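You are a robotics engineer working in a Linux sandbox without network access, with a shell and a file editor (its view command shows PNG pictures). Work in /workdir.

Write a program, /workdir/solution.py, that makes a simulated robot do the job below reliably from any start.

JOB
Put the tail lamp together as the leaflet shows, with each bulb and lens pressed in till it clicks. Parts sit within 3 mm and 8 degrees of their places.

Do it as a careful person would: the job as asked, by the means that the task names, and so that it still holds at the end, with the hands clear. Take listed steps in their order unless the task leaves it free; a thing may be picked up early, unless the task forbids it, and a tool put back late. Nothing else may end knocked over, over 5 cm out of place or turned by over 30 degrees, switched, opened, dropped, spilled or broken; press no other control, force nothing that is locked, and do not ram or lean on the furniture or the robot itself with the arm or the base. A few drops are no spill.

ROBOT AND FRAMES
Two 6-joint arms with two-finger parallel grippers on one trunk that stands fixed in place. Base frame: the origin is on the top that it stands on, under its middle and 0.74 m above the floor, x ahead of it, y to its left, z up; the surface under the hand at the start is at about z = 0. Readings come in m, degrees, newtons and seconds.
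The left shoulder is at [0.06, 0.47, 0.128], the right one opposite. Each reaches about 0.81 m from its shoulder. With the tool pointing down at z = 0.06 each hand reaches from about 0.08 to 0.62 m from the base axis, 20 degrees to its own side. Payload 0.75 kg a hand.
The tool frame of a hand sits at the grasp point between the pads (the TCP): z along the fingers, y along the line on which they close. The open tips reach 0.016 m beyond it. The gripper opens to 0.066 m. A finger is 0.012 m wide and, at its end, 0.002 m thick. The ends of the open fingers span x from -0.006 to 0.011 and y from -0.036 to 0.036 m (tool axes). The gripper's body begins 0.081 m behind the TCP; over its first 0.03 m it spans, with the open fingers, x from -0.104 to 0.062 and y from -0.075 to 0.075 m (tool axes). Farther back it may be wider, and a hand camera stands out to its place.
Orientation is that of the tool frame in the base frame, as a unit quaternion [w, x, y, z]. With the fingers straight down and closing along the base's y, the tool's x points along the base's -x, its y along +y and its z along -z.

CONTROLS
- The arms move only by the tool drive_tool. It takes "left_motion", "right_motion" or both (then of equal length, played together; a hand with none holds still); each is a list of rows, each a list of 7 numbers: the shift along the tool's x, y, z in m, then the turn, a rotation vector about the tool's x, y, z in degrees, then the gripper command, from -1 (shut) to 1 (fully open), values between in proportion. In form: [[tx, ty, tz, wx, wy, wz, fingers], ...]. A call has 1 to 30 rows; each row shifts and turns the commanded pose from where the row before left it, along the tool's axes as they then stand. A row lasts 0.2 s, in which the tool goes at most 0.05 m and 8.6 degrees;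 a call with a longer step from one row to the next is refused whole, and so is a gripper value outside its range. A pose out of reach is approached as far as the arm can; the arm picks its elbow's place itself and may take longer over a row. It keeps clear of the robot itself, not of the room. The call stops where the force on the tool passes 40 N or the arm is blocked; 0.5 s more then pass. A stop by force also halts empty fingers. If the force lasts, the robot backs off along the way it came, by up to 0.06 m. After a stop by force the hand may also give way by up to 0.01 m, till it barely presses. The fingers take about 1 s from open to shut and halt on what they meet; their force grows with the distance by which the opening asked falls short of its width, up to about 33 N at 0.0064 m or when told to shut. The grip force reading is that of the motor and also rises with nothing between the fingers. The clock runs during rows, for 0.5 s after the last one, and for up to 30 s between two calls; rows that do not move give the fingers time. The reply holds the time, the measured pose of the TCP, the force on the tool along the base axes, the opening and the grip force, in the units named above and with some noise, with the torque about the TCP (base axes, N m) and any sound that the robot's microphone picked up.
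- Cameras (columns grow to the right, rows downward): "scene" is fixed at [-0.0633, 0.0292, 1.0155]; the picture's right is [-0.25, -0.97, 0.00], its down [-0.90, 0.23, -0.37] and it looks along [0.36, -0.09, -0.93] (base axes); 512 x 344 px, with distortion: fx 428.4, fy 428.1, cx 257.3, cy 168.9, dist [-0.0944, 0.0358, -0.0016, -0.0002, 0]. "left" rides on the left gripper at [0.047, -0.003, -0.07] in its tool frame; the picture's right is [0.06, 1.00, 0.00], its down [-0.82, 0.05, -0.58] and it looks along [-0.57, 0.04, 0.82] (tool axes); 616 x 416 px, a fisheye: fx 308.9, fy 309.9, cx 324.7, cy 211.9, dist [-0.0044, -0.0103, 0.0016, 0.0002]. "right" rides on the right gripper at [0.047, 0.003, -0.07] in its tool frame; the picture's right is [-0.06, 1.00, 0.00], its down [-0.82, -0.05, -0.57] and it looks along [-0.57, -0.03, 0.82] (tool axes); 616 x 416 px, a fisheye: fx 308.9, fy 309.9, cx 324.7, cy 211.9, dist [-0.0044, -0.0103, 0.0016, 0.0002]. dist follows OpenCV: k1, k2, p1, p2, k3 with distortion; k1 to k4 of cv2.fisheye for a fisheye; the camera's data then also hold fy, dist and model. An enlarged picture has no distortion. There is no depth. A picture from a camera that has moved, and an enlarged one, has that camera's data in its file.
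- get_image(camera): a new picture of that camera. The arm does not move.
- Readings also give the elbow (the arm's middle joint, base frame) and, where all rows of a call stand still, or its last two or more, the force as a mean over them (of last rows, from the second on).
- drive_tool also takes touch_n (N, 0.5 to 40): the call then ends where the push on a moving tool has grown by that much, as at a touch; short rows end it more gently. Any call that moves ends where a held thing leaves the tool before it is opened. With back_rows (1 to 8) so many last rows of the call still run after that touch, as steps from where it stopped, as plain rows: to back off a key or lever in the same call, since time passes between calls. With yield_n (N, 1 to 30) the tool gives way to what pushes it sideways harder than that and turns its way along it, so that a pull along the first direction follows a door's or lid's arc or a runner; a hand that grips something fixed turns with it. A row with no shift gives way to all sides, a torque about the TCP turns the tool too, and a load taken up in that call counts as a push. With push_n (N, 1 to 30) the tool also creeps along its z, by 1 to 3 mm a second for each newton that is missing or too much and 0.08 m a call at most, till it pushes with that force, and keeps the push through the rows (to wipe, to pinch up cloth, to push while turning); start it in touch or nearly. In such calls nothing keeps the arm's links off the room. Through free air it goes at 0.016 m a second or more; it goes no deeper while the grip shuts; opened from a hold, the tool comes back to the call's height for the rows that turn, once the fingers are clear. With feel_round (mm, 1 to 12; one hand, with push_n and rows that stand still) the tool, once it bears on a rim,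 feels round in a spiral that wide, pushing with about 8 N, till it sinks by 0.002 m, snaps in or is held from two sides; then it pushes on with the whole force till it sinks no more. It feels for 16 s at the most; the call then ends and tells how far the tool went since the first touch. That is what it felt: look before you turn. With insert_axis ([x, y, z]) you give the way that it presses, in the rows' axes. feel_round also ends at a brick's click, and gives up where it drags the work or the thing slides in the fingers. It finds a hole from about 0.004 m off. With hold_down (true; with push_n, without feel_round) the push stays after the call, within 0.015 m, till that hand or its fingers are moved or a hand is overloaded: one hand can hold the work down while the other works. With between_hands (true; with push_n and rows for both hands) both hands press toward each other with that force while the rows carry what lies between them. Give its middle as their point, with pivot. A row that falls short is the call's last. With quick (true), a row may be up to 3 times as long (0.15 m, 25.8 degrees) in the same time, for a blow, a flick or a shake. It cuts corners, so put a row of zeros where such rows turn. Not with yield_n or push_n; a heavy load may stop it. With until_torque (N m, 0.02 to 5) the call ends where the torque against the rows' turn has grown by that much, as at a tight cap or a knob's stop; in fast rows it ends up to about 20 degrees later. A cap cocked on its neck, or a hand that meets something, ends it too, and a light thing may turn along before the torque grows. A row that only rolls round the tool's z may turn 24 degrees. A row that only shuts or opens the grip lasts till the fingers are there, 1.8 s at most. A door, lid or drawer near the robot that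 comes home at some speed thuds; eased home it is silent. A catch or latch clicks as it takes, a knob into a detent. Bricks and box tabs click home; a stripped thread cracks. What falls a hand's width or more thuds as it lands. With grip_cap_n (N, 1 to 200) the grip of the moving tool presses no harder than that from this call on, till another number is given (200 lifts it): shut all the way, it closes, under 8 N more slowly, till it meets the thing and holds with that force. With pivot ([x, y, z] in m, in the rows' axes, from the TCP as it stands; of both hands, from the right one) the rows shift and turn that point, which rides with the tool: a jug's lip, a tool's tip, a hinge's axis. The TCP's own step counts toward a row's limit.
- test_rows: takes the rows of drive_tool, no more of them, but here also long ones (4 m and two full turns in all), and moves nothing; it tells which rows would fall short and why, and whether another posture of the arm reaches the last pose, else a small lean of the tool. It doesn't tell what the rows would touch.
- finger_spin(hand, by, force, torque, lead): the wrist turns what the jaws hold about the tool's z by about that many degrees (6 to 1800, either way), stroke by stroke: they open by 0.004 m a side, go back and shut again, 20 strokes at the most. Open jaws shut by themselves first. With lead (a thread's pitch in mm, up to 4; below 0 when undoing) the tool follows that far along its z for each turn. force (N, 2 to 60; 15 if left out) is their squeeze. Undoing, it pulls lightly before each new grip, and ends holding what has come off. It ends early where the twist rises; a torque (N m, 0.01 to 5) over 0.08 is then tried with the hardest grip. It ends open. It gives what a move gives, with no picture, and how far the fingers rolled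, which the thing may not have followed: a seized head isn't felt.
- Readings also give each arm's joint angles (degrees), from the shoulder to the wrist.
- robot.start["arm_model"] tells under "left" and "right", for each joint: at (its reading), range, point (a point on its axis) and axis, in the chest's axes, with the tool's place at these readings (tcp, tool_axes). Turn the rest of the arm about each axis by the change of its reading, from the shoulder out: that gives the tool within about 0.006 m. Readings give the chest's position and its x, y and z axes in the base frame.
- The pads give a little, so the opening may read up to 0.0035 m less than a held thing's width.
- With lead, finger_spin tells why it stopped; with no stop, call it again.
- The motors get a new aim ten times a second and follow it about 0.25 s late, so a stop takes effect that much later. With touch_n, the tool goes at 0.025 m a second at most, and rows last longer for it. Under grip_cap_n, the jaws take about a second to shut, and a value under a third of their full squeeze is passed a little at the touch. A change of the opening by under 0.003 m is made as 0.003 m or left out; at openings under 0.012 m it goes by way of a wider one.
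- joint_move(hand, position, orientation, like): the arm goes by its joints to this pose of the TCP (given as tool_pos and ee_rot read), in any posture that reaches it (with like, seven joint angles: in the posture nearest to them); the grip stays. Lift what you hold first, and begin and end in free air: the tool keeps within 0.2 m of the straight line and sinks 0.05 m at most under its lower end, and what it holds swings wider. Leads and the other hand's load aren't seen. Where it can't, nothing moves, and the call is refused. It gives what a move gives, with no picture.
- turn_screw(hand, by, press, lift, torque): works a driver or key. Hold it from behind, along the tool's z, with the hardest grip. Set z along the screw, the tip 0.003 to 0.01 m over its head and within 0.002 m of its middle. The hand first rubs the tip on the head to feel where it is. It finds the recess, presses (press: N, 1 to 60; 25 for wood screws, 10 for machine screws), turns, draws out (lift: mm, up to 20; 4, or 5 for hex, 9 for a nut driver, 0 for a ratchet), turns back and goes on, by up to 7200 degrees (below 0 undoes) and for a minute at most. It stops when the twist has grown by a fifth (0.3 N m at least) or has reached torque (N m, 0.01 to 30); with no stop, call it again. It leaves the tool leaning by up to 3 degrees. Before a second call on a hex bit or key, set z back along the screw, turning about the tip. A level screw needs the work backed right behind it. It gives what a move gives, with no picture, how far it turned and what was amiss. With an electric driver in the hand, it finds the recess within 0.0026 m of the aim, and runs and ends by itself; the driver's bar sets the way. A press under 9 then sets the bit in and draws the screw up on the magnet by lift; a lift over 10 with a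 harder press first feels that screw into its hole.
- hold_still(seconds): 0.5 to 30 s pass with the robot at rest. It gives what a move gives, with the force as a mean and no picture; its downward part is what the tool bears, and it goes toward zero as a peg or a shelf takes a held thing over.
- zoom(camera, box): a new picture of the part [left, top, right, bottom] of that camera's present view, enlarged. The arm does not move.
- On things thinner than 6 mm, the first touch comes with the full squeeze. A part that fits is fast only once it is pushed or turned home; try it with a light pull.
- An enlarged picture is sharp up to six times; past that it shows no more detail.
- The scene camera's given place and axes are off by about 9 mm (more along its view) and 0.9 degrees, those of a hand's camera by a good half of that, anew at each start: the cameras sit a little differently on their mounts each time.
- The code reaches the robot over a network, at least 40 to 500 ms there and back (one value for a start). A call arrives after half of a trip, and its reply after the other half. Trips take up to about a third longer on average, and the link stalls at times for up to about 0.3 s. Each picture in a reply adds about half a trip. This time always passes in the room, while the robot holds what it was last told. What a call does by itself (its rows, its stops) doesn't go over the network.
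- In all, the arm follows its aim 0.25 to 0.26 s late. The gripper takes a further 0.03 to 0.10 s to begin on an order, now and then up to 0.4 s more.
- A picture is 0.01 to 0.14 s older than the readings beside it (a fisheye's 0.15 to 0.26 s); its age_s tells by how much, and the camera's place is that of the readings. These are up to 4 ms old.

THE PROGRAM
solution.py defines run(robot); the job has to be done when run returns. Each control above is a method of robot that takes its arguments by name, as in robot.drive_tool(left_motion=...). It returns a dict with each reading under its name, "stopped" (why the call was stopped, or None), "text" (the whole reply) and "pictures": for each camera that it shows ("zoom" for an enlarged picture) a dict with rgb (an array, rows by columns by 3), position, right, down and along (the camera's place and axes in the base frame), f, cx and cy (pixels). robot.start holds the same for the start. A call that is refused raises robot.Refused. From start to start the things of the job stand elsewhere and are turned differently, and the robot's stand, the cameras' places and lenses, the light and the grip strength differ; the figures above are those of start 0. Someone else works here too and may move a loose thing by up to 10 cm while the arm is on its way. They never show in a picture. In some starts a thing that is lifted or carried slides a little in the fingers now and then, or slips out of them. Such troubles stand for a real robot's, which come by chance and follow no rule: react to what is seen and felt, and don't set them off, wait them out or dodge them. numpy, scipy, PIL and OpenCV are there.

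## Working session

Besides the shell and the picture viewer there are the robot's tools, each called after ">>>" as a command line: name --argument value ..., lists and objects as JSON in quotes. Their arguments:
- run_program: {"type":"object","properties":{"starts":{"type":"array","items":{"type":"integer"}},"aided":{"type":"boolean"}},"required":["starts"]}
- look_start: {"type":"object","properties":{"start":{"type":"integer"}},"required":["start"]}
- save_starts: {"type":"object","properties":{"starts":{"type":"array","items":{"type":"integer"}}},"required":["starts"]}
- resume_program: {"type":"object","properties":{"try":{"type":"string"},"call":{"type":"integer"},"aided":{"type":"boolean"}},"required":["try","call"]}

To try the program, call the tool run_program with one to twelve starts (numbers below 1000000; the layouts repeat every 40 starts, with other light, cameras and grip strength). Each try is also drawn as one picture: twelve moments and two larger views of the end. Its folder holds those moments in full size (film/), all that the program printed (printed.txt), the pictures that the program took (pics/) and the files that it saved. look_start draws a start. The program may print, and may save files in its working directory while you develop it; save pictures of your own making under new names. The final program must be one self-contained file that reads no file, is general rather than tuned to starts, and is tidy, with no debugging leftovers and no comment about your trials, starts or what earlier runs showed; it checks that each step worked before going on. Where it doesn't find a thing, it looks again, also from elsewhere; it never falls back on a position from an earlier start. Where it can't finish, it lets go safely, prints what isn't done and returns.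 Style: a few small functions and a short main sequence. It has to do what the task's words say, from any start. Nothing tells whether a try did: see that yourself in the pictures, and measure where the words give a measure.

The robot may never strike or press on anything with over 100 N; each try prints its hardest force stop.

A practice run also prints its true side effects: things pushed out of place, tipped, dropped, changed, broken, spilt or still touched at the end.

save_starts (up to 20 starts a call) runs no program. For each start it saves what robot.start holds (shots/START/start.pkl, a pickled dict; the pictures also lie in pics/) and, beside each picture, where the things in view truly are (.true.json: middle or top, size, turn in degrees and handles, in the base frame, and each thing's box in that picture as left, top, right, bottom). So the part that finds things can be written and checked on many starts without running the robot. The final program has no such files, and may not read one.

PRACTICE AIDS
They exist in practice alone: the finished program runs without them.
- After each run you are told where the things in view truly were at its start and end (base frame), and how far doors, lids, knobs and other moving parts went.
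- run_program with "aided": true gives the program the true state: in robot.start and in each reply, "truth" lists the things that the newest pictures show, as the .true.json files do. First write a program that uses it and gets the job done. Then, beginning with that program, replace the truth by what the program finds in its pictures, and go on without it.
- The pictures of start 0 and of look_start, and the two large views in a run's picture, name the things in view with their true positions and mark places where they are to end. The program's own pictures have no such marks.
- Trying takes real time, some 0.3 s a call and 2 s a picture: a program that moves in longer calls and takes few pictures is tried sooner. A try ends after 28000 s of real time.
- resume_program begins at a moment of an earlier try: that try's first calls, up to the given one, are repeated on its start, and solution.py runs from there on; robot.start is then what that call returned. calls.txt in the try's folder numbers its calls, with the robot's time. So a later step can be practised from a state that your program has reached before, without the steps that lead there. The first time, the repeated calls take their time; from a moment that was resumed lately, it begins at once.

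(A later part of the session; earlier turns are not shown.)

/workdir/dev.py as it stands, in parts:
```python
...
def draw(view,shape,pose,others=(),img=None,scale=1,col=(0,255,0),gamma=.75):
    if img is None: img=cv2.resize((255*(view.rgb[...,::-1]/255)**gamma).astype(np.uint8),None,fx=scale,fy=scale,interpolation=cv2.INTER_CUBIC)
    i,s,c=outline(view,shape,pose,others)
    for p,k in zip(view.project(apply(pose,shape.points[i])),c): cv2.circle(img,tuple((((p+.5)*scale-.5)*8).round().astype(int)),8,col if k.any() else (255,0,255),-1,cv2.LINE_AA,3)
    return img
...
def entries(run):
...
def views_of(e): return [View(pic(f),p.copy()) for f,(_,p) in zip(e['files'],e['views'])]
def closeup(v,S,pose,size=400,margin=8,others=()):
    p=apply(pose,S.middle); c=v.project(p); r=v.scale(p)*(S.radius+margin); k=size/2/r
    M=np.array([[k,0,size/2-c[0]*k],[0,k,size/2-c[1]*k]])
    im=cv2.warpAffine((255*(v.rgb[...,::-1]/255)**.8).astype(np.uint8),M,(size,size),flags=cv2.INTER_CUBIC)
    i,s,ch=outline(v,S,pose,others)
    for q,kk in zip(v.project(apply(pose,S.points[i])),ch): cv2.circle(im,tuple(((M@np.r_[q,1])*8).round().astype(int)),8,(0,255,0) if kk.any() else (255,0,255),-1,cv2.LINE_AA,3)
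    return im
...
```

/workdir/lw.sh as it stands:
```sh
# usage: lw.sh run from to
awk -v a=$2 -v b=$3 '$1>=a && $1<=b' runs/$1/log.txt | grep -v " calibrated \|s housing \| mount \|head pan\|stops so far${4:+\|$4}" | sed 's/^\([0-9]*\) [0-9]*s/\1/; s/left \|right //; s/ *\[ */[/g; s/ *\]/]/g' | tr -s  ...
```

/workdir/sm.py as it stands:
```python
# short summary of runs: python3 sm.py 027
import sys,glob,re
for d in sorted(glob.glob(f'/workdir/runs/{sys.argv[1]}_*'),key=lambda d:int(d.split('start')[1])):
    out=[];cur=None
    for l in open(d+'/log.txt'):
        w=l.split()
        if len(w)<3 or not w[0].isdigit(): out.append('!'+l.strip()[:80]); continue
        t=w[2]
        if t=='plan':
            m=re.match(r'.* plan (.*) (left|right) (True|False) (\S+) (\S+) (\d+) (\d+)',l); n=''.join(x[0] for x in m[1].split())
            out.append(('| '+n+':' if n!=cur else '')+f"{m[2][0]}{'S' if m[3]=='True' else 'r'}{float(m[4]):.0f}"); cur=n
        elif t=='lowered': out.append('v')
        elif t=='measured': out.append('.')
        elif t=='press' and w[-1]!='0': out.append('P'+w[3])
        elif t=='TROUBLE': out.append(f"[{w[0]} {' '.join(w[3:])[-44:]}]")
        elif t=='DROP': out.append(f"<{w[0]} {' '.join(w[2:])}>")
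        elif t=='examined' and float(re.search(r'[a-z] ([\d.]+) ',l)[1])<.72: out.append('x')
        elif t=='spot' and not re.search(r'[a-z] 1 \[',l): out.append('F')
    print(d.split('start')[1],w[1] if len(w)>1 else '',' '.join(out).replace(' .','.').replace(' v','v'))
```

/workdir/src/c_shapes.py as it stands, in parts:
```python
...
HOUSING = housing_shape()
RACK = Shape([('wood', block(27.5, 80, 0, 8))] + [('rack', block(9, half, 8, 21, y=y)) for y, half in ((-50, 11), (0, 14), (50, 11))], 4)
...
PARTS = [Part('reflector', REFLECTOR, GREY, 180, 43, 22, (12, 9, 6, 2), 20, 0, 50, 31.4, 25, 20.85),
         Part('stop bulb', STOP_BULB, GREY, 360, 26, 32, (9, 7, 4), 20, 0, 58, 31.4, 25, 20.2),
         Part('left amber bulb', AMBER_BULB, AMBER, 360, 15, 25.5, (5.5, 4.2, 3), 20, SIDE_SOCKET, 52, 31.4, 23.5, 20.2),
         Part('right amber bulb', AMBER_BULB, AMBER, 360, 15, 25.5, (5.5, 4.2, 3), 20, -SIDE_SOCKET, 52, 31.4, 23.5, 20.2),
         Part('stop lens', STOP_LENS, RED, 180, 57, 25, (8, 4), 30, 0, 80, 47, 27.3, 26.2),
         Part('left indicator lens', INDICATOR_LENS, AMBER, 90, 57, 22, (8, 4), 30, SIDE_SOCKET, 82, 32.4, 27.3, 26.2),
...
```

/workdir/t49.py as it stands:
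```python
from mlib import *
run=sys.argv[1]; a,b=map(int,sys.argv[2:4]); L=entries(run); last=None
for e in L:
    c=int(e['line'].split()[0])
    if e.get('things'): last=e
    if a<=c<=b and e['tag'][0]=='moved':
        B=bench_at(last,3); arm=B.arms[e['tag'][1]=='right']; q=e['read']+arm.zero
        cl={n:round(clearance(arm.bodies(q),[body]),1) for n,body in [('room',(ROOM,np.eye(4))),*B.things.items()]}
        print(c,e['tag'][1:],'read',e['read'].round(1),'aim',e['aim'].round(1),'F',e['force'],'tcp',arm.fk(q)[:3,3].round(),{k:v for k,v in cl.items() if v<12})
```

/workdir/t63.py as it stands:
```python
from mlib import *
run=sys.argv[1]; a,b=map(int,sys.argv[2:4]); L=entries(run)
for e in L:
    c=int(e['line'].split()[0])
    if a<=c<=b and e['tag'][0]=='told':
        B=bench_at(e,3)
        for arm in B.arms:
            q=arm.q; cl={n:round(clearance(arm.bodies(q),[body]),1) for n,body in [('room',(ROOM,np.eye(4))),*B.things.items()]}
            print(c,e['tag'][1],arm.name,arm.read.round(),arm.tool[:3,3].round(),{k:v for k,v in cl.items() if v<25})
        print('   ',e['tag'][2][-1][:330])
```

```bash
cd /workdir; python3 sm.py 034 | cut -c1-900
```

```text
10 1097s | r:lS2 [89 reflector the reflector is not where it was] lS2...v. | sb:lS27....v. P20 | lab:lr38 lS17...v. P16 | rab:lr30 rS20...v. P16 | sl:rS1...v. P24 | lil:rr34 rS5......v. P20 | ril:rS3...v. P24
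14 1156s | r:lS2....v. | sb:lr25 lS19...v. P20 | lab:lS20...v. P20 | rab:lr30 rS18...v. P16 | sl:rS1....v. P24 | lil:rS5......v. P20 | ril:rS1......v. P24
21 1135s | r:lr24 lS2.....v. | sb:lS19....v. P20 | lab:lr43 lS19...v. P16 | rab:lS27...v. P16 | sl:rS1...v. P24 | lil:rS7......v. P24 | ril:rS0...v. P24
26 918s x x | r:lS2...v. | sb:lr46 rS19 [186 stop bulb the stop bulb is not where it was] rS20 [200 stop bulb the stop bulb is not where it was] rS20 [214 stop bulb the stop bulb is not where it was] rS20 [228 stop bulb the stop bulb is not where it was] rS20 [242 stop bulb the stop bulb is not where it was] rS20 [256 stop bulb the stop bulb is not where it was] rS19 [270 stop bulb the stop bulb is not where it was] rS20 [284 stop bulb the stop bulb is not where it was] rS19 [298 stop bulb the stop bulb is not where it was] rS20 [313 stop bulb the stop bulb is not where it was] rS20 [327 stop bulb the stop bulb is not where it was]
32 1021s x | r:lS2...v. | sb:lr44 rS19....v. P20 | lab:lS19...v. P16 | rab:lS21....v. P4 | sl:rS0...v. P24 | lil:rS1....v. P24 | ril:rS0...v. P24
33 1174s | r:lS2...v...v. | sb:lr24 lS22...v. P16 | lab:lS22...v. P16 | rab:lr42 rS19...v. P16 | sl:rS1......v. P24 | lil:lS1...v. P24 | ril:lr31 rS0...v. P24
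34 1956s x | r:lS2...v. | sb:lS20...v. P20 | lab:lr198 [207 left amber bulb something is in the way] lS196 [221 left amber bulb something is in the way] lr207 [235 left amber bulb something is in the way] lr214 [249 left amber bulb something is in the way] lr212 [262 ; the commanded pose is now the measured one] rS215 [280 left amber bulb something is in the way] lr204 lS17....v..v....v... [391 ft amber bulb sits too far askew in the hand] lS17......v. P4 | rab:rr39 lr40 lS16...v. P20 | sl:rS0...v. P28 | lil:rS2......v. P20 | ril:rS2....v. P28
35 844s | r:lS2....v. | sb:lS21...v. P20 | lab:lr38 [187 ; the commanded pose is now the measured one] lr48 [201 ; the commanded pose is now the measured one] lr60 [216 ; the commanded pose is now the measured one] lr81 [230 ; the commanded pose is now the measured one] lr94 [243 ; the commanded pose is now the measured one] lr99 [258 ; the commanded pose is now the measured one] lr124 [273 ; the commanded pose is now the measured one] lr131 [287 ; the commanded pose is now the measured one] lr152 [300 ; the commanded pose is now the measured one] lr167 [315 ; the commanded pose is now the measured one] lr176 [330 ; the commanded pose is now the measured one] lr199 [344 ; the commanded pose is now the measured one]
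36 1155s | r:lS2...v. | sb:lS19.....v. P16 | lab:lr30 lS20...v. P16 | rab:lS21....v. P20 | sl:rS1...v. P24 | lil:lS1...v. P24 | ril:rS1...v. P24
37 1107s | r:lS2....v. | sb:lS28......v..v. P20 | lab:lr31 lS18....v. P20 | rab:rS25...v. P16 | sl:rS1......v. P24 | lil:rS6.....v. P24 | ril:rS0...v. P24
38 1193s | r:lS2...v. | sb:lS21...v. P16 | lab:lr47 lS18...v. P16 | rab:lS23......v. P16 | sl:rS0......v. [363 stop lens the stop lens did not snap in] F lS0...v. P24 | lil:rS4....v. P20 | ril:rS0....v. P20
39 1124s | r:lS2...v. | sb:lr25 lS18...v. P16 | lab:lr42 lS18...v. P20 | rab:rS24...v. P20 | sl:rS0....v. P28 | lil:rr12 rS1......v. P24 | ril:rS0...v. P24
```

```bash
cd /workdir && W=170 sh lw.sh 034_start26 160 200; W=230 sh lw.sh 034_start35 170 203; cat > t68.py <<'E'
from mlib import *
# close-ups of entries: run:call:tag ...
ims=[]
for a in sys.argv[1:]:
    run,call,tag=a.split(':')
    for e in entries(run):
        if e['line'].split()[0]==call and e['tag'][0].startswith(tag):
            part=[p for p in PARTS if p.name==e['tag'][1]][0]
            for v in views_of(e): ims.append(closeup(v,part.shape,e['pose'],450,int(os.environ.get('M',20)))); cv2.putText(ims[-1],a[9:],(5,20),0,.6,(255,255,255),2)
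while len(ims)%4: ims.append(0*ims[0])
cv2.imwrite('v/a.png',np.vstack([np.hstack(ims[i:i+4]) for i in range(0,len(ims),4)]))
E
python3 t68.py 034_start26:186:preg 034_start26:200:preg 034_start26:183:exam 034_start35:184:preg 034_start35:181:exam 034_start35:185:preg 034_start35:182:exam
```

```text
161 gripped stop bulb 45.2 17.7[-0.1 -0.1 0.3 0.1 -0. 0.1]
177 spot stop bulb 1[(0.6, 10), (0.39, 107)]
181 examined stop bulb 0.85 0[325.7 101.5 14.][0.7 -0.7 0.] TRUE[334. 105. 13.] 0.0 90[-0.006, 0.031]
181 plan stop bulb True 19.21 26 24 65[205.2 29.3 25.]
186 pregrasp stop bulb 0.35 0.66[-0.2 0.2 0. 0.1 0. -0.1]
186 TROUBLE stop bulb the stop bulb is not where it was
192 spot stop bulb 1[(0.66, 2), (0.35, 117)]
195 examined stop bulb 0.89 0[325.9 101.4 13.1][0.7 -0.7 0.] TRUE[334. 105. 13.] 0.0 90[-0.006, 0.031]
195 plan stop bulb True 19.92 26 24 65[205.2 29.3 25.]
200 pregrasp stop bulb 0.33 0.66[0.3 -0.1 -0.4 -0.6 -0.5 -0.3]
200 TROUBLE stop bulb the stop bulb is not where it was
170 press 4[-0.8, 1.8, 4.6][0.2 -0.8 0.] 0
171 press 8[1.0, -4.0, 9.3][0. -1.7 0.2] 0
172 press 12[4.0, -7.9, 13.6][-0.3 -1.6 0.6] 0
173 press 16[-0.4, 1.6, 14.7][-0.1 -0.8 0.7] 0
174 told drive_tool['heard: snap']
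174 press 20[-0.2, 2.7, 18.6][0.4 -0.4 1.2] 1
178 spot amber bulb 1[(0.82, 8), (0.46, 14)]
181 examined amber bulb 0.89 0[109. 304.6 15.4][0. 1. 0.] TRUE[108. 305. 16.] 81.0 90[0.008, 0.023]
181 plan amber bulb left False 37.88 15 1 0[198.7 235.6 8.]
184 pregrasp amber bulb 0.97 0.88[-0.1 -0.1 -0.3 0.2 -0. -0.2]
187 TROUBLE amber bulb stopped in row 6 (left hand): the force on the tool passed its limit at 50 N (the readings are from after the stop); the commanded pose is now the measured one
192 spot amber bulb 1[(0.87, 8), (0.3, 93)]
195 examined amber bulb 0.89 0[108.4 304.8 15.8][0. -1. 0.] TRUE[108. 305. 16.] 81.0 90[0.008, 0.023]
195 plan amber bulb left False 48.32 15 9 9[303.7 130.6 8.]
198 pregrasp amber bulb 0.94 0.88[-0.5 0. -0.3 0.2 0.1 0.3]
201 TROUBLE amber bulb stopped in row 6 (left hand): the force on the tool passed its limit at 50 N (the readings are from after the stop); the commanded pose is now the measured one
```

View /workdir/v/a.png

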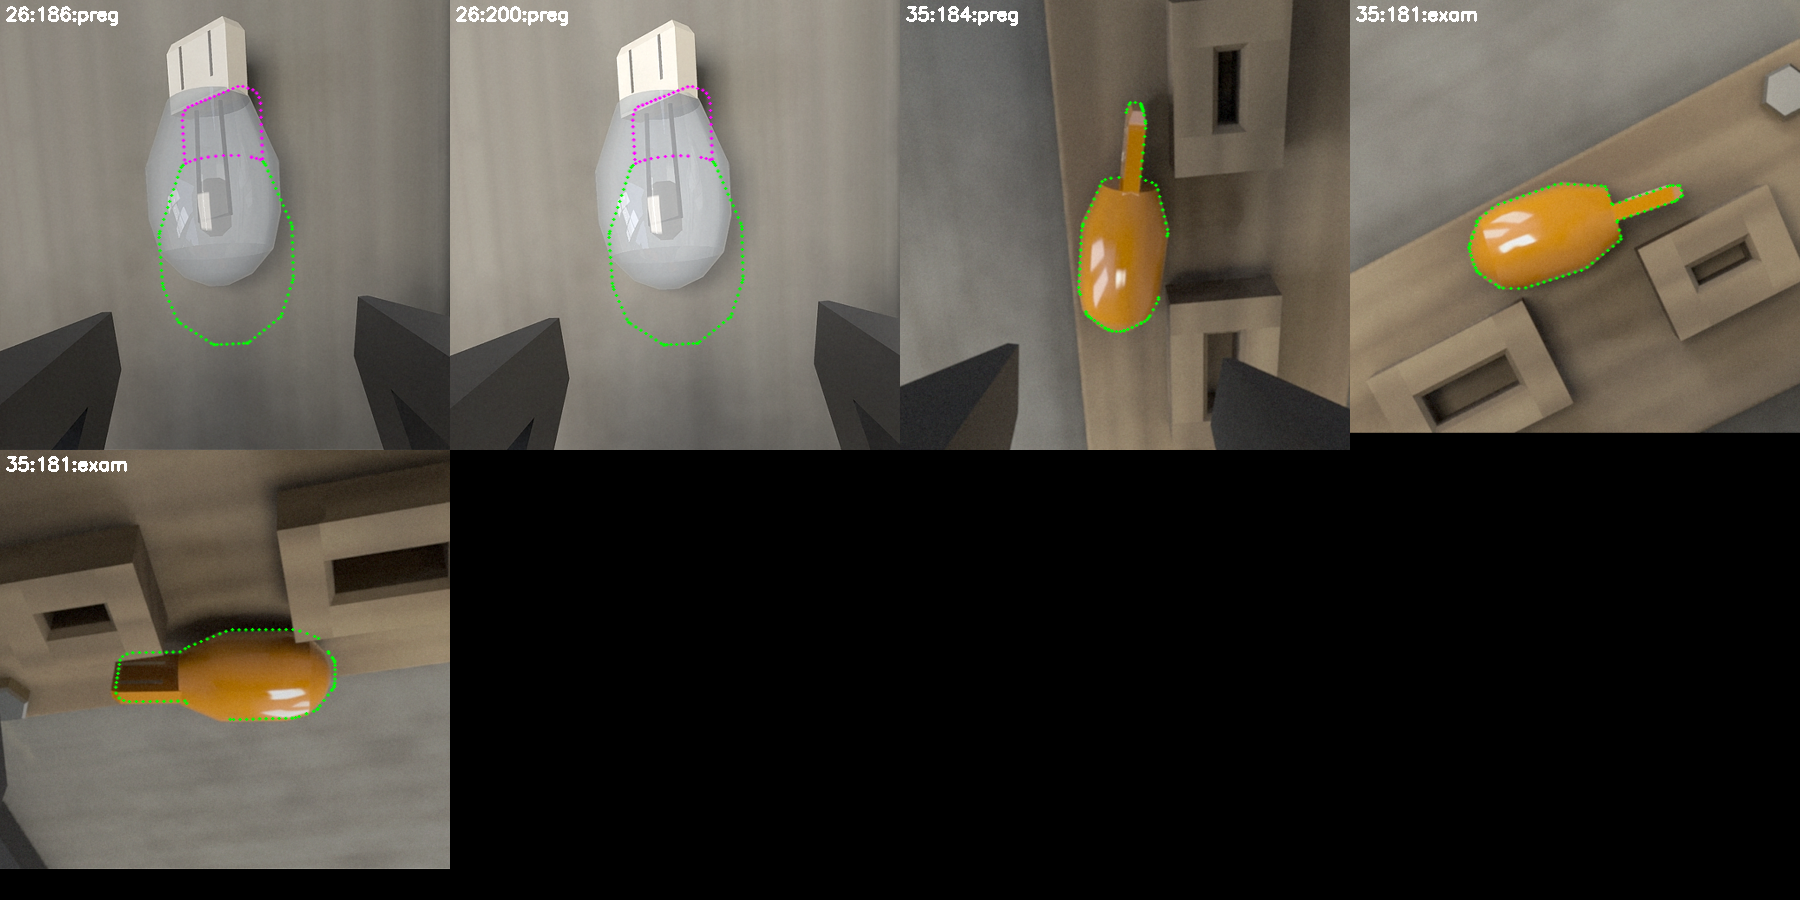

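```bash
cd /workdir && grep " housing \| mount \|calibrated\|fixture" runs/034_start26/log.txt | tr -s ' ' | cut -c1-250 | grep -v "calibrated" ; grep calibrated runs/034_start26/log.txt | tail -1 | tr -s ' '; grep calibrated runs/033_start26/log.txt | tail -1| tr -s ' '; grep -h "fixture rack" runs/034_*/log.txt | tr -s ' ' | cut -c1-150; cat > t69.py <<'E'
from mlib import *
ims=[]
for a in sys.argv[1:]:
    run,call,tag=a.split(':')
    for e in entries(run):
        if e['line'].split()[0]==call and e['tag'][0].startswith(tag):
            for v in views_of(e)[:1]:
                im=None
                for n,S in (('rack',RACK),('housing',HOUSING)):
                    pose=e['pose'] if e['tag'][1]==n or e['tag'][0]==n else e['things'].get(n)
                    if pose is not None: im=draw(v,S,pose,img=im)
                ims.append(cv2.resize(im,(600,600))); cv2.putText(ims[-1],a[9:],(5,20),0,.6,(255,255,255),2)
while len(ims)%3: ims.append(0*ims[0])
cv2.imwrite('v/a.png',np.vstack([np.hstack(ims[i:i+3]) for i in range(0,len(ims),3)]))
E
c=$(grep "fixture rack" runs/034_start35/log.txt | cut -d' ' -f1); python3 t69.py 034_start35:$c:fix 034_start35:184:preg 034_start35:178:spot
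```

```text
3 5s mount left 0.95 [-4.3 -2.7 12.4 0.2 0.5 0.2]
6 11s mount right 0.78 [ 0.2 2.4 5.8 -0.1 -0. -0. ]
11 22s housing left 0.8571219 [-10.6 7.4 -2.5 -0.2 0.5 2.3]
14 29s housing left 0.7319429 [ 0.9 -5.2 2.2 -0.8 1.8 0.3]
16 37s housing left 0.8161162 [ 1.7 3.1 0.7 0.2 -0.2 0. ]
20 49s housing left 0.7450573 [-0.7 1.7 -0.2 -0.2 0.1 0.2]
22 54s housing left 0.8655583 [ 0. -0.2 2. 0.2 -0.1 -0.1]
26 66s housing right 0.49647886 [ 13.1 -11.2 -16.3 -2.3 -2.5 -5.8]
29 73s housing right 0.3605533 [ 3.6 2.1 -18.3 -1.5 -0.7 -4.4]
31 81s housing right 0.5414252 [10. -3.4 -3.8 0. -3.2 -6. ]
35 93s housing right 0.53532434 [ -5.8 -3.4 -14.7 -1.1 0.5 -0.2]
37 100s housing right 0.6051985 [ 1.3 2. -10.5 -1.1 -1.3 -0.1]
41 112s fixture leaflet 0.33625042 [-5.2 0.7 1.8 -0. -0.1 1.6] [467.5 -30.2]
44 117s fixture rack 0.79786134 [-0.9 -4.8 -0. -0. -0. -0.2] [118.4 276. ]
37 100s calibrated [ 1.6 -0.4 0.3 -1.4 -0.2 -2.3 0.4 0.2 -0.1 -0.2 0.7 0.1 0.2 -1. -1.6 2.7 3. -3.3 2.2 -0.5 0. 0.7 -0. -0.1 205.2 29.3 -0.9] [1. 1.1 9.5 1.2 1.2 0.6]
37 102s calibrated [ 0.7 -0.4 0.3 -1.7 -0.5 -2.7 0.4 0.3 -0.2 -0.2 0.9 0.1 -0.9 -0.6 0.1 3.1 0.2 -5. 0.5 -0.1 -0. -0.1 0.2 -0.1 214.4 31. -0.4] [0.7 0.8 1.5 1.8 0.8 0.5]
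44 102s fixture rack 0.77123415 [-0.3 -5.4 -0. -0. 0. 0.7] [219.3 274.1]
44 104s fixture rack 0.78532165 [-0.7 -5.5 -0. -0. -0. 0.5] [227. 275.1]
44 110s fixture rack 0.72155255 [ 2.1 -5.3 0. -0. -0. 0.6] [222.8 274. ]
44 117s fixture rack 0.79786134 [-0.9 -4.8 -0. -0. -0. -0.2] [118.4 276. ]
44 105s fixture rack 0.7364978 [-1.8 -5.3 -0.2 -0. 0. 0.6] [170.8 229.6]
43 102s fixture rack 0.7717291 [ 0.3 -3.5 0.1 -0. -0. 1.1] [229.3 275. ]
44 118s fixture rack 0.7679729 [-0.6 -7. 0.2 -0. -0. 0.1] [185.5 223.6]
43 103s fixture rack 0.75743014 [-3.4 -7.6 -0.2 0. 0. -1.3] [126.3 273.8]
44 121s fixture rack 0.8226043 [-0.2 -5.7 -0. 0. -0. 0.3] [223.1 271.9]
44 103s fixture rack 0.78676784 [ 1.8 -5.7 -0.1 0. -0. 0.5] [225.6 272.6]
44 104s fixture rack 0.75857335 [-0.9 -4.7 -0. 0. -0. 0.3] [181. 275.2]
44 104s fixture rack 0.72912455 [-0.2 -4.8 -0. -0. 0. 0.5] [176.8 226.6]
```

View /workdir/v/a.png

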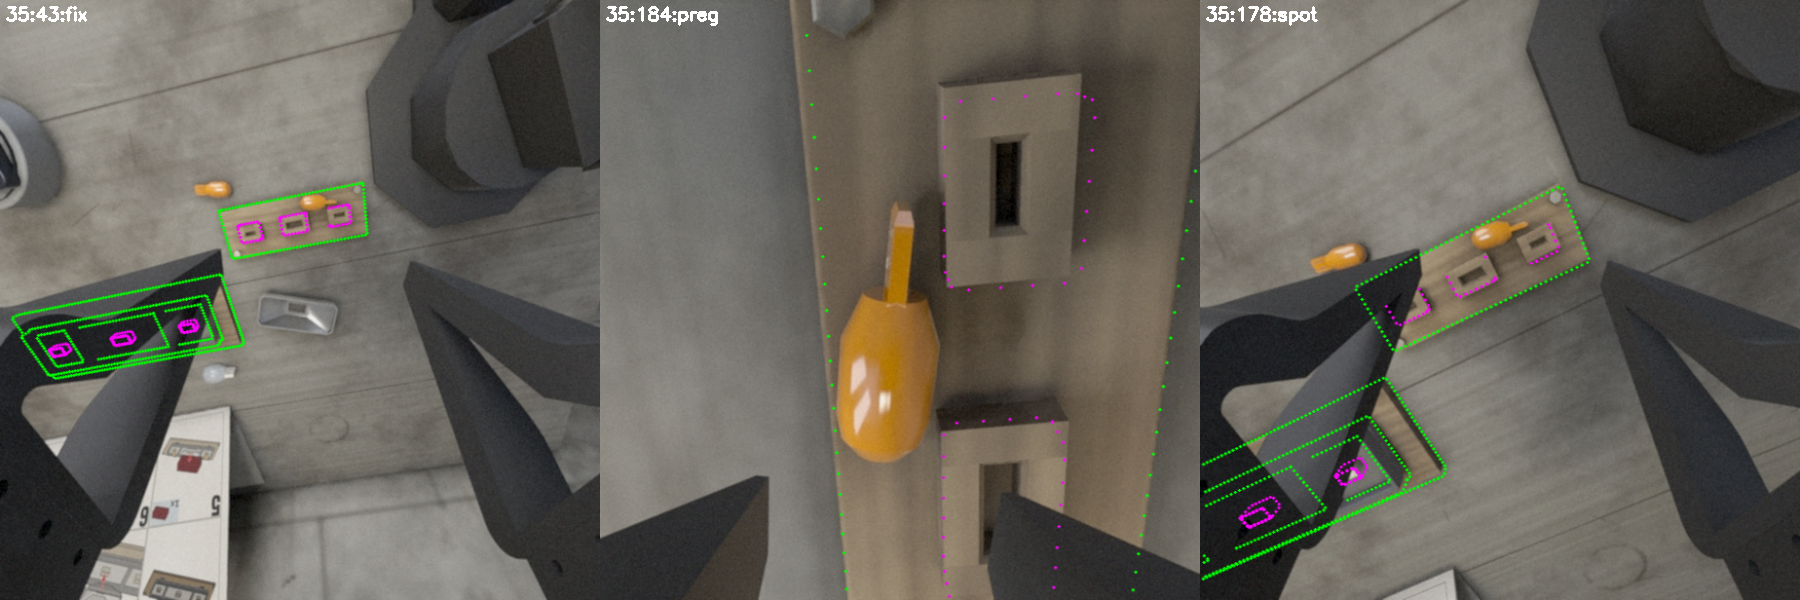

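```bash
cd /workdir && python3 t63.py 034_start35 186 345 | grep -v " right \|stops so far: [0-9]*, the hardest at [0-9]* N$" | awk '/stopped in row/{print last; getline; print $0, "<- after"} {last=$0}' | cut -c1-150 | head -30; python3 t49.py 034_start35 182 189 | cut -c1-200; python3 t69.py 034_start26:26:hous 034_start26:29:hous 034_start26:31:hous 034_start26:35:hous 034_start26:37:hous;  grep -h " mount " runs/033_start26/log.txt;  grep -h " mount " runs/034_*/log.txt | awk '{print $5}' | sort -n | tr '\n' ' '
```

```text
187 drive_tool left [ 75. -22. 150.   0.  52. -20.] [108. 296.  44.] {'room': np.float64(12.3), 'rack': np.float64(6.9), 'left amber bulb': np.float64
188 drive_tool left [ 75. -20. 151.   0.  49. -20.] [109. 296.  33.] {'room': np.float64(12.1), 'rack': np.float64(1.4), 'left amber bulb': np.float64
201 drive_tool left [ 65. -22. 151.  11.  52. -37.] [111. 298.  43.] {'room': np.float64(9.0), 'rack': np.float64(4.7), 'left amber bulb': np.float64(
202 drive_tool left [ 65. -21. 152.  11.  49. -37.] [109. 297.  35.] {'room': np.float64(8.9), 'rack': np.float64(1.9), 'left amber bulb': np.float64(
216 drive_tool left [ 70. -15. 144.   4.  59. -28.] [112. 293.  45.] {'rack': np.float64(6.5), 'left amber bulb': np.float64(8.5)}
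217 drive_tool left [ 70. -14. 145.   5.  56. -28.] [111. 293.  35.] {'room': np.float64(17.4), 'rack': np.float64(0.4), 'left amber bulb': np.float64
230 drive_tool left [ 65. -20. 152.  12.  48. -38.] [110. 298.  29.] {'room': np.float64(8.0), 'rack': np.float64(2.9), 'left amber bulb': np.float64(
231 drive_tool left [ 65. -19. 152.  11.  49. -38.] [110. 298.  31.] {'room': np.float64(9.5), 'rack': np.float64(2.2), 'left amber bulb': np.float64(
243 drive_tool left [ 71. -14. 144.   4.  59. -27.] [110. 293.  45.] {'rack': np.float64(5.6), 'left amber bulb': np.float64(7.9)}
244 drive_tool left [ 71. -14. 145.   4.  56. -28.] [111. 295.  35.] {'room': np.float64(17.6), 'rack': np.float64(1.1), 'left amber bulb': np.float64
258 drive_tool left [ 75. -19. 151.   0.  48. -20.] [107. 297.  29.] {'room': np.float64(11.6), 'rack': np.float64(2.5), 'left amber bulb': np.float64
259 drive_tool left [ 75. -20. 151.  -0.  49. -20.] [110. 296.  33.] {'room': np.float64(12.2), 'rack': np.float64(1.5), 'left amber bulb': np.float64
273 drive_tool left [ 65. -19. 152.  11.  48. -38.] [112. 298.  30.] {'room': np.float64(9.6), 'rack': np.float64(2.4), 'left amber bulb': np.float64(
274 drive_tool left [ 65. -20. 152.  12.  48. -38.] [111. 298.  31.] {'room': np.float64(9.1), 'rack': np.float64(2.3), 'left amber bulb': np.float64(
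287 drive_tool left [ 75. -21. 149.   0.  52. -20.] [109. 296.  43.] {'room': np.float64(13.0), 'rack': np.float64(6.1), 'left amber bulb': np.float64
288 drive_tool left [ 75. -20. 151.  -0.  49. -20.] [109. 296.  33.] {'room': np.float64(12.1), 'rack': np.float64(1.5), 'left amber bulb': np.float64
300 drive_tool left [ 71. -15. 144.   5.  59. -27.] [110. 293.  44.] {'room': np.float64(24.5), 'rack': np.float64(5.5), 'left amber bulb': np.float64
301 drive_tool left [ 71. -14. 145.   4.  56. -27.] [110. 294.  36.] {'room': np.float64(17.7), 'rack': np.float64(0.7), 'left amber bulb': np.float64
315 drive_tool left [ 75. -19. 151.  -0.  48. -19.] [109. 297.  29.] {'room': np.float64(12.2), 'rack': np.float64(2.5), 'left amber bulb': np.float64
316 drive_tool left [ 75. -19. 152.   0.  47. -20.] [107. 298.  27.] {'room': np.float64(10.8), 'rack': np.float64(2.0), 'left amber bulb': np.float64
330 drive_tool left [ 65. -20. 152.  12.  48. -38.] [110. 298.  30.] {'room': np.float64(8.6), 'rack': np.float64(2.5), 'left amber bulb': np.float64(
331 drive_tool left [ 65. -19. 152.  11.  48. -38.] [112. 298.  30.] {'room': np.float64(9.0), 'rack': np.float64(2.9), 'left amber bulb': np.float64(
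344 drive_tool left [ 68. -18. 147.   7.  55. -32.] [112. 296.  45.] {'room': np.float64(18.7), 'rack': np.float64(5.8), 'left amber bulb': np.float64
345 drive_tool left [ 68. -17. 148.   7.  53. -32.] [111. 296.  35.] {'room': np.float64(17.7), 'rack': np.float64(1.1), 'left amber bulb': np.float64
182 ('left', 0) read [ 76.3 -27.3 146.   -0.   60.5 -19.1] aim [ 75.2 -27.3 145.5   0.1  60.6 -20.1] F [-2.9, 1.8, 1.1] tcp [105. 295.  77.] {'room': np.float64(11.9)}
185 ('left', 0) read [ 76.1 -21.7 150.1   0.1  51.5 -19.2] aim [ 75.2 -22.3 149.5   0.2  51.6 -20.1] F [-1.4, -4.9, -3.6] tcp [105. 297.  42.] {'room': np.float64(11.8), 'rack': np.float64(4.9), 'left
186 ('left', 0) read [ 75.2 -21.7 149.6   0.1  52.1 -20.4] aim [ 74.7 -22.5 149.4   0.2  51.7 -20.7] F [2.6, -3.5, -4.0] tcp [108. 296.  44.] {'rack': np.float64(6.9), 'left amber bulb': np.float64(7.
188 ('left', 0) read [ 74.9 -26.7 146.   -0.1  59.8 -20.2] aim [ 75.  -26.8 145.7   0.1  59.9 -20.2] F [-2.5, 5.7, -0.8] tcp [110. 295.  75.] {}
3 5s mount left 0.95 [-4.  -2.8 12.3  0.1  0.3  0.2]
6 11s mount right 0.89 [-2.8  7.1 -6.2 -0.1  0.1 -0.1]
0.78 0.8 0.81 0.84 0.86 0.87 0.87 0.89 0.9 0.9 0.94 0.95 0.95 0.96 0.96 0.96 0.96 0.96 0.96 0.98 0.98 0.98 0.98 0.98 
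```

View /workdir/v/a.png

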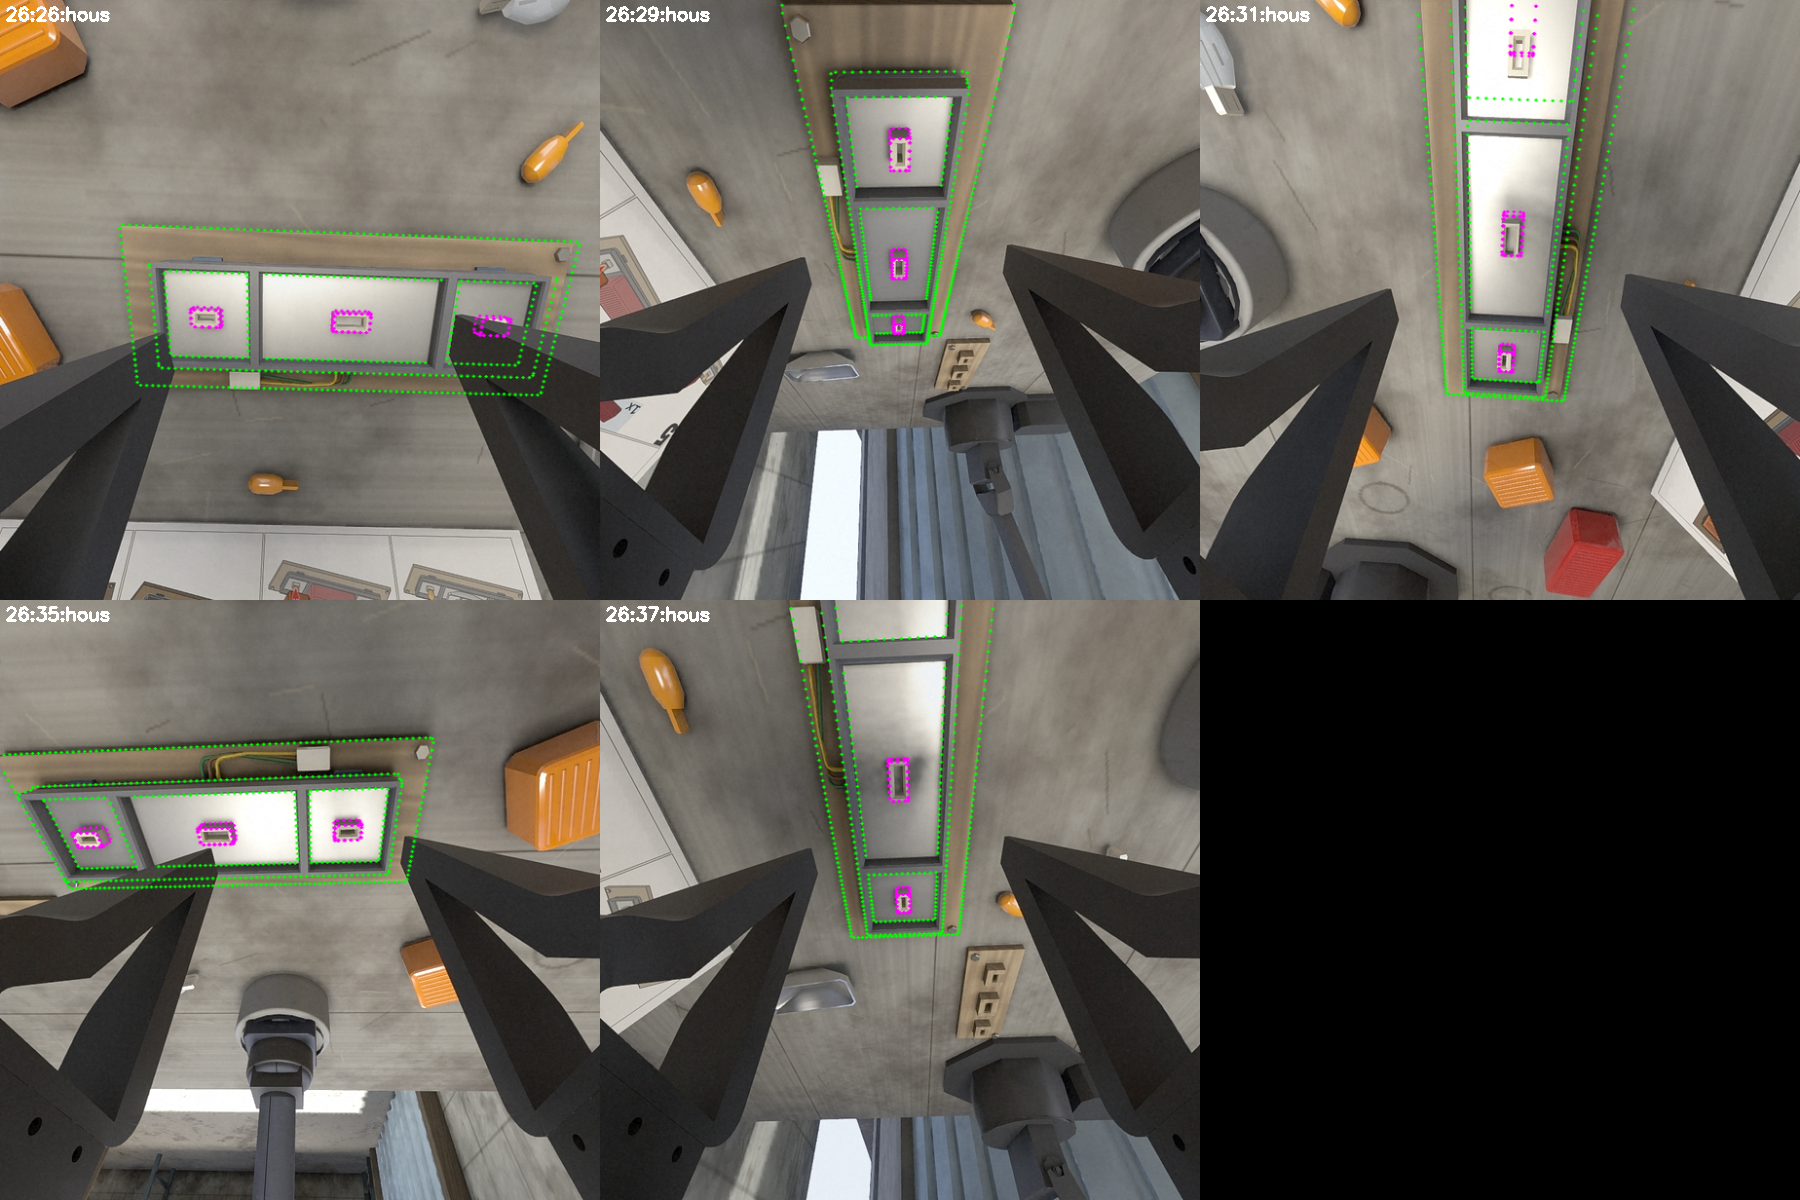

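```bash
cd /workdir && W=150 sh lw.sh 034_start34 195 300 "spot\|trued"; python3 t49.py 034_start34 201 209 | sed 's/np.float64//g' | cut -c1-220;  python3 t49.py 034_start34 216 222 | sed 's/np.float64//g' | cut -c1-220; c=$(grep pregrasp runs/034_start34/log.txt | grep amber | cut -d' ' -f1 | head -6); python3 t69.py $(for k in $c; do echo 034_start34:$k:preg; done)
```

```text
199 examined amber bulb 0.91 0[279.4 114.3 17.4][-0. 1. -0.] TRUE[271. 116. 18.] 135.0 90[0.01, 0.025]
199 plan amber bulb left False 198.07 15 15 15[281.1 156.6 8.]
203 pregrasp amber bulb 0.89 0.86[0.8 -0.6 -0. -0.8 -0.4 0.2]
207 TROUBLE amber bulb something is in the way
215 examined amber bulb 0.91 0[279.8 114.2 18.3][0. 1. -0.] TRUE[271. 116. 18.] 135.0 90[0.01, 0.025]
215 plan amber bulb left True 195.63 15 26 65[273.3 67. 23.5]
218 pregrasp amber bulb 0.92 0.83[0. -3. -0.3 -2.1 0.4 0.]
221 TROUBLE amber bulb something is in the way
230 examined amber bulb 0.92 0[279.4 114. 17.9][-0. -1. 0.] TRUE[271. 116. 18.] 135.0 90[0.01, 0.025]
230 plan amber bulb left False 206.61 15 5 5[281.1 296.6 8.]
233 pregrasp amber bulb 0.95 0.89[-0.5 0.6 0.2 0.2 -0.2 -1.]
235 TROUBLE amber bulb something is in the way
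243 examined amber bulb 0.94 0[279.5 114.7 18.1][0. 1. -0.] TRUE[271. 116. 18.] 135.0 90[0.01, 0.025]
243 plan amber bulb left False 214.41 15 5 5[281.1 296.6 8.]
246 pregrasp amber bulb 0.95 0.9[-0.3 -0.4 0.7 -0.6 -0. 0.1]
249 TROUBLE amber bulb something is in the way
257 examined amber bulb 0.92 0[279.7 114.5 17.7][-0. -1. 0.] TRUE[271. 116. 18.] 135.0 90[0.01, 0.025]
257 plan amber bulb left False 211.75 15 26 26[302.9 285.8 8.]
260 pregrasp amber bulb 0.96 0.9[0.2 -0.2 0.3 0.1 0. -0.1]
262 TROUBLE amber bulb stopped in row 5 (left hand): the force on the tool passed its limit at 45 N (the readings are from after the stop); the comman
270 examined amber bulb 0.92 0[279.6 114.6 18.][0. 1. 0.] TRUE[271. 116. 18.] 135.0 90[0.01, 0.025]
270 plan amber bulb right True 214.64 15 45 45[273.3 67. 23.5]
275 pregrasp amber bulb 0.95 0.82[-1.3 -2.3 1. -0.6 -0.2 -0.1]
280 TROUBLE amber bulb something is in the way
290 examined amber bulb 0.92 0[279.5 114.6 18.][0. 1. -0.] TRUE[271. 116. 18.] 135.0 90[0.01, 0.025]
290 plan amber bulb left False 203.89 15 25 20[299. 327.6 10.]
293 pregrasp amber bulb 0.96 0.9[0.7 -0.1 0.9 -0.4 0.2 -0.4]
296 gripped amber bulb 13.7 19.3[-0.8 -0.1 -1. -0.1 -0.1 0.2]
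201 ('left', 0) read [  59.9    6.6  112.9   -3.5   49.9 -154.3] aim [  59.8    5.9  112.3   -3.7   50.  -154.1] F [-0.6, -0.3, -0.6] tcp [270. 121.  77.] {}
204 ('left', 0) read [  59.1   11.1  113.9   -4.2   45.2 -153.7] aim [  59.3   10.3  113.1   -4.3   44.8 -153.7] F [-1.9, 3.5, -2.5] tcp [277. 119.  44.] {'housing': (4.8), 'left amber bulb': (4.8)}
205 ('left', 0) read [  59.4   11.4  113.3   -4.5   44.6 -153.4] aim [  59.4   10.4  112.9   -4.3   44.6 -153.8] F [3.9, -2.5, -0.5] tcp [278. 113.  46.] {'housing': (0.0), 'left amber bulb': (5.7)}
206 ('left', 0) read [  59.2   11.3  113.8   -3.9   44.6 -153.9] aim [  59.3   10.4  113.    -4.1   44.8 -153.9] F [-0.2, -0.7, -1.7] tcp [276. 116.  44.] {'housing': (2.4), 'left amber bulb': (5.8)}
207 ('left', 0) read [  59.3   11.7  114.    -4.3   43.5 -154. ] aim [  59.    12.9  113.2   -4.5   42.1 -153.7] F [-10.6, 14.8, 18.5] tcp [277. 115.  40.] {'housing': (-0.1), 'left amber bulb': (2.9)}
208 ('left', 0) read [  59.1    8.5  110.2   -3.3   49.1 -155.5] aim [  59.3    6.7  110.3   -3.3   50.5 -155.4] F [1.5, -3.6, -0.8] tcp [282. 108.  79.] {}
216 ('left', 0) read [ 50.7  39.9  62.7  13.4 105.8   3.8] aim [ 50.6  38.8  62.3  13.5 105.7   4. ] F [-4.2, 4.3, -0.9] tcp [308.  94.  74.] {}
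219 ('left', 0) read [50.9 38.6 70.5 13.5 98.4  3.6] aim [51.1 37.7 70.5 13.6 98.6  3.4] F [1.8, -1.8, 1.6] tcp [300. 101.  45.] {'housing': (0.4), 'left amber bulb': (7.6)}
220 ('left', 0) read [51.  38.4 70.9 13.6 98.5  3.1] aim [51.2 37.9 70.6 13.6 98.6  3.2] F [-1.7, 3.2, 1.1] tcp [297. 102.  45.] {'housing': (-0.7), 'left amber bulb': (7.6)}
222 ('left', 0) read [ 51.4  35.   71.4  13.8 100.7   4. ] aim [ 50.9  33.   69.9  14.  101.4   4. ] F [5.6, -8.7, -0.4] tcp [291. 104.  72.] {}
```

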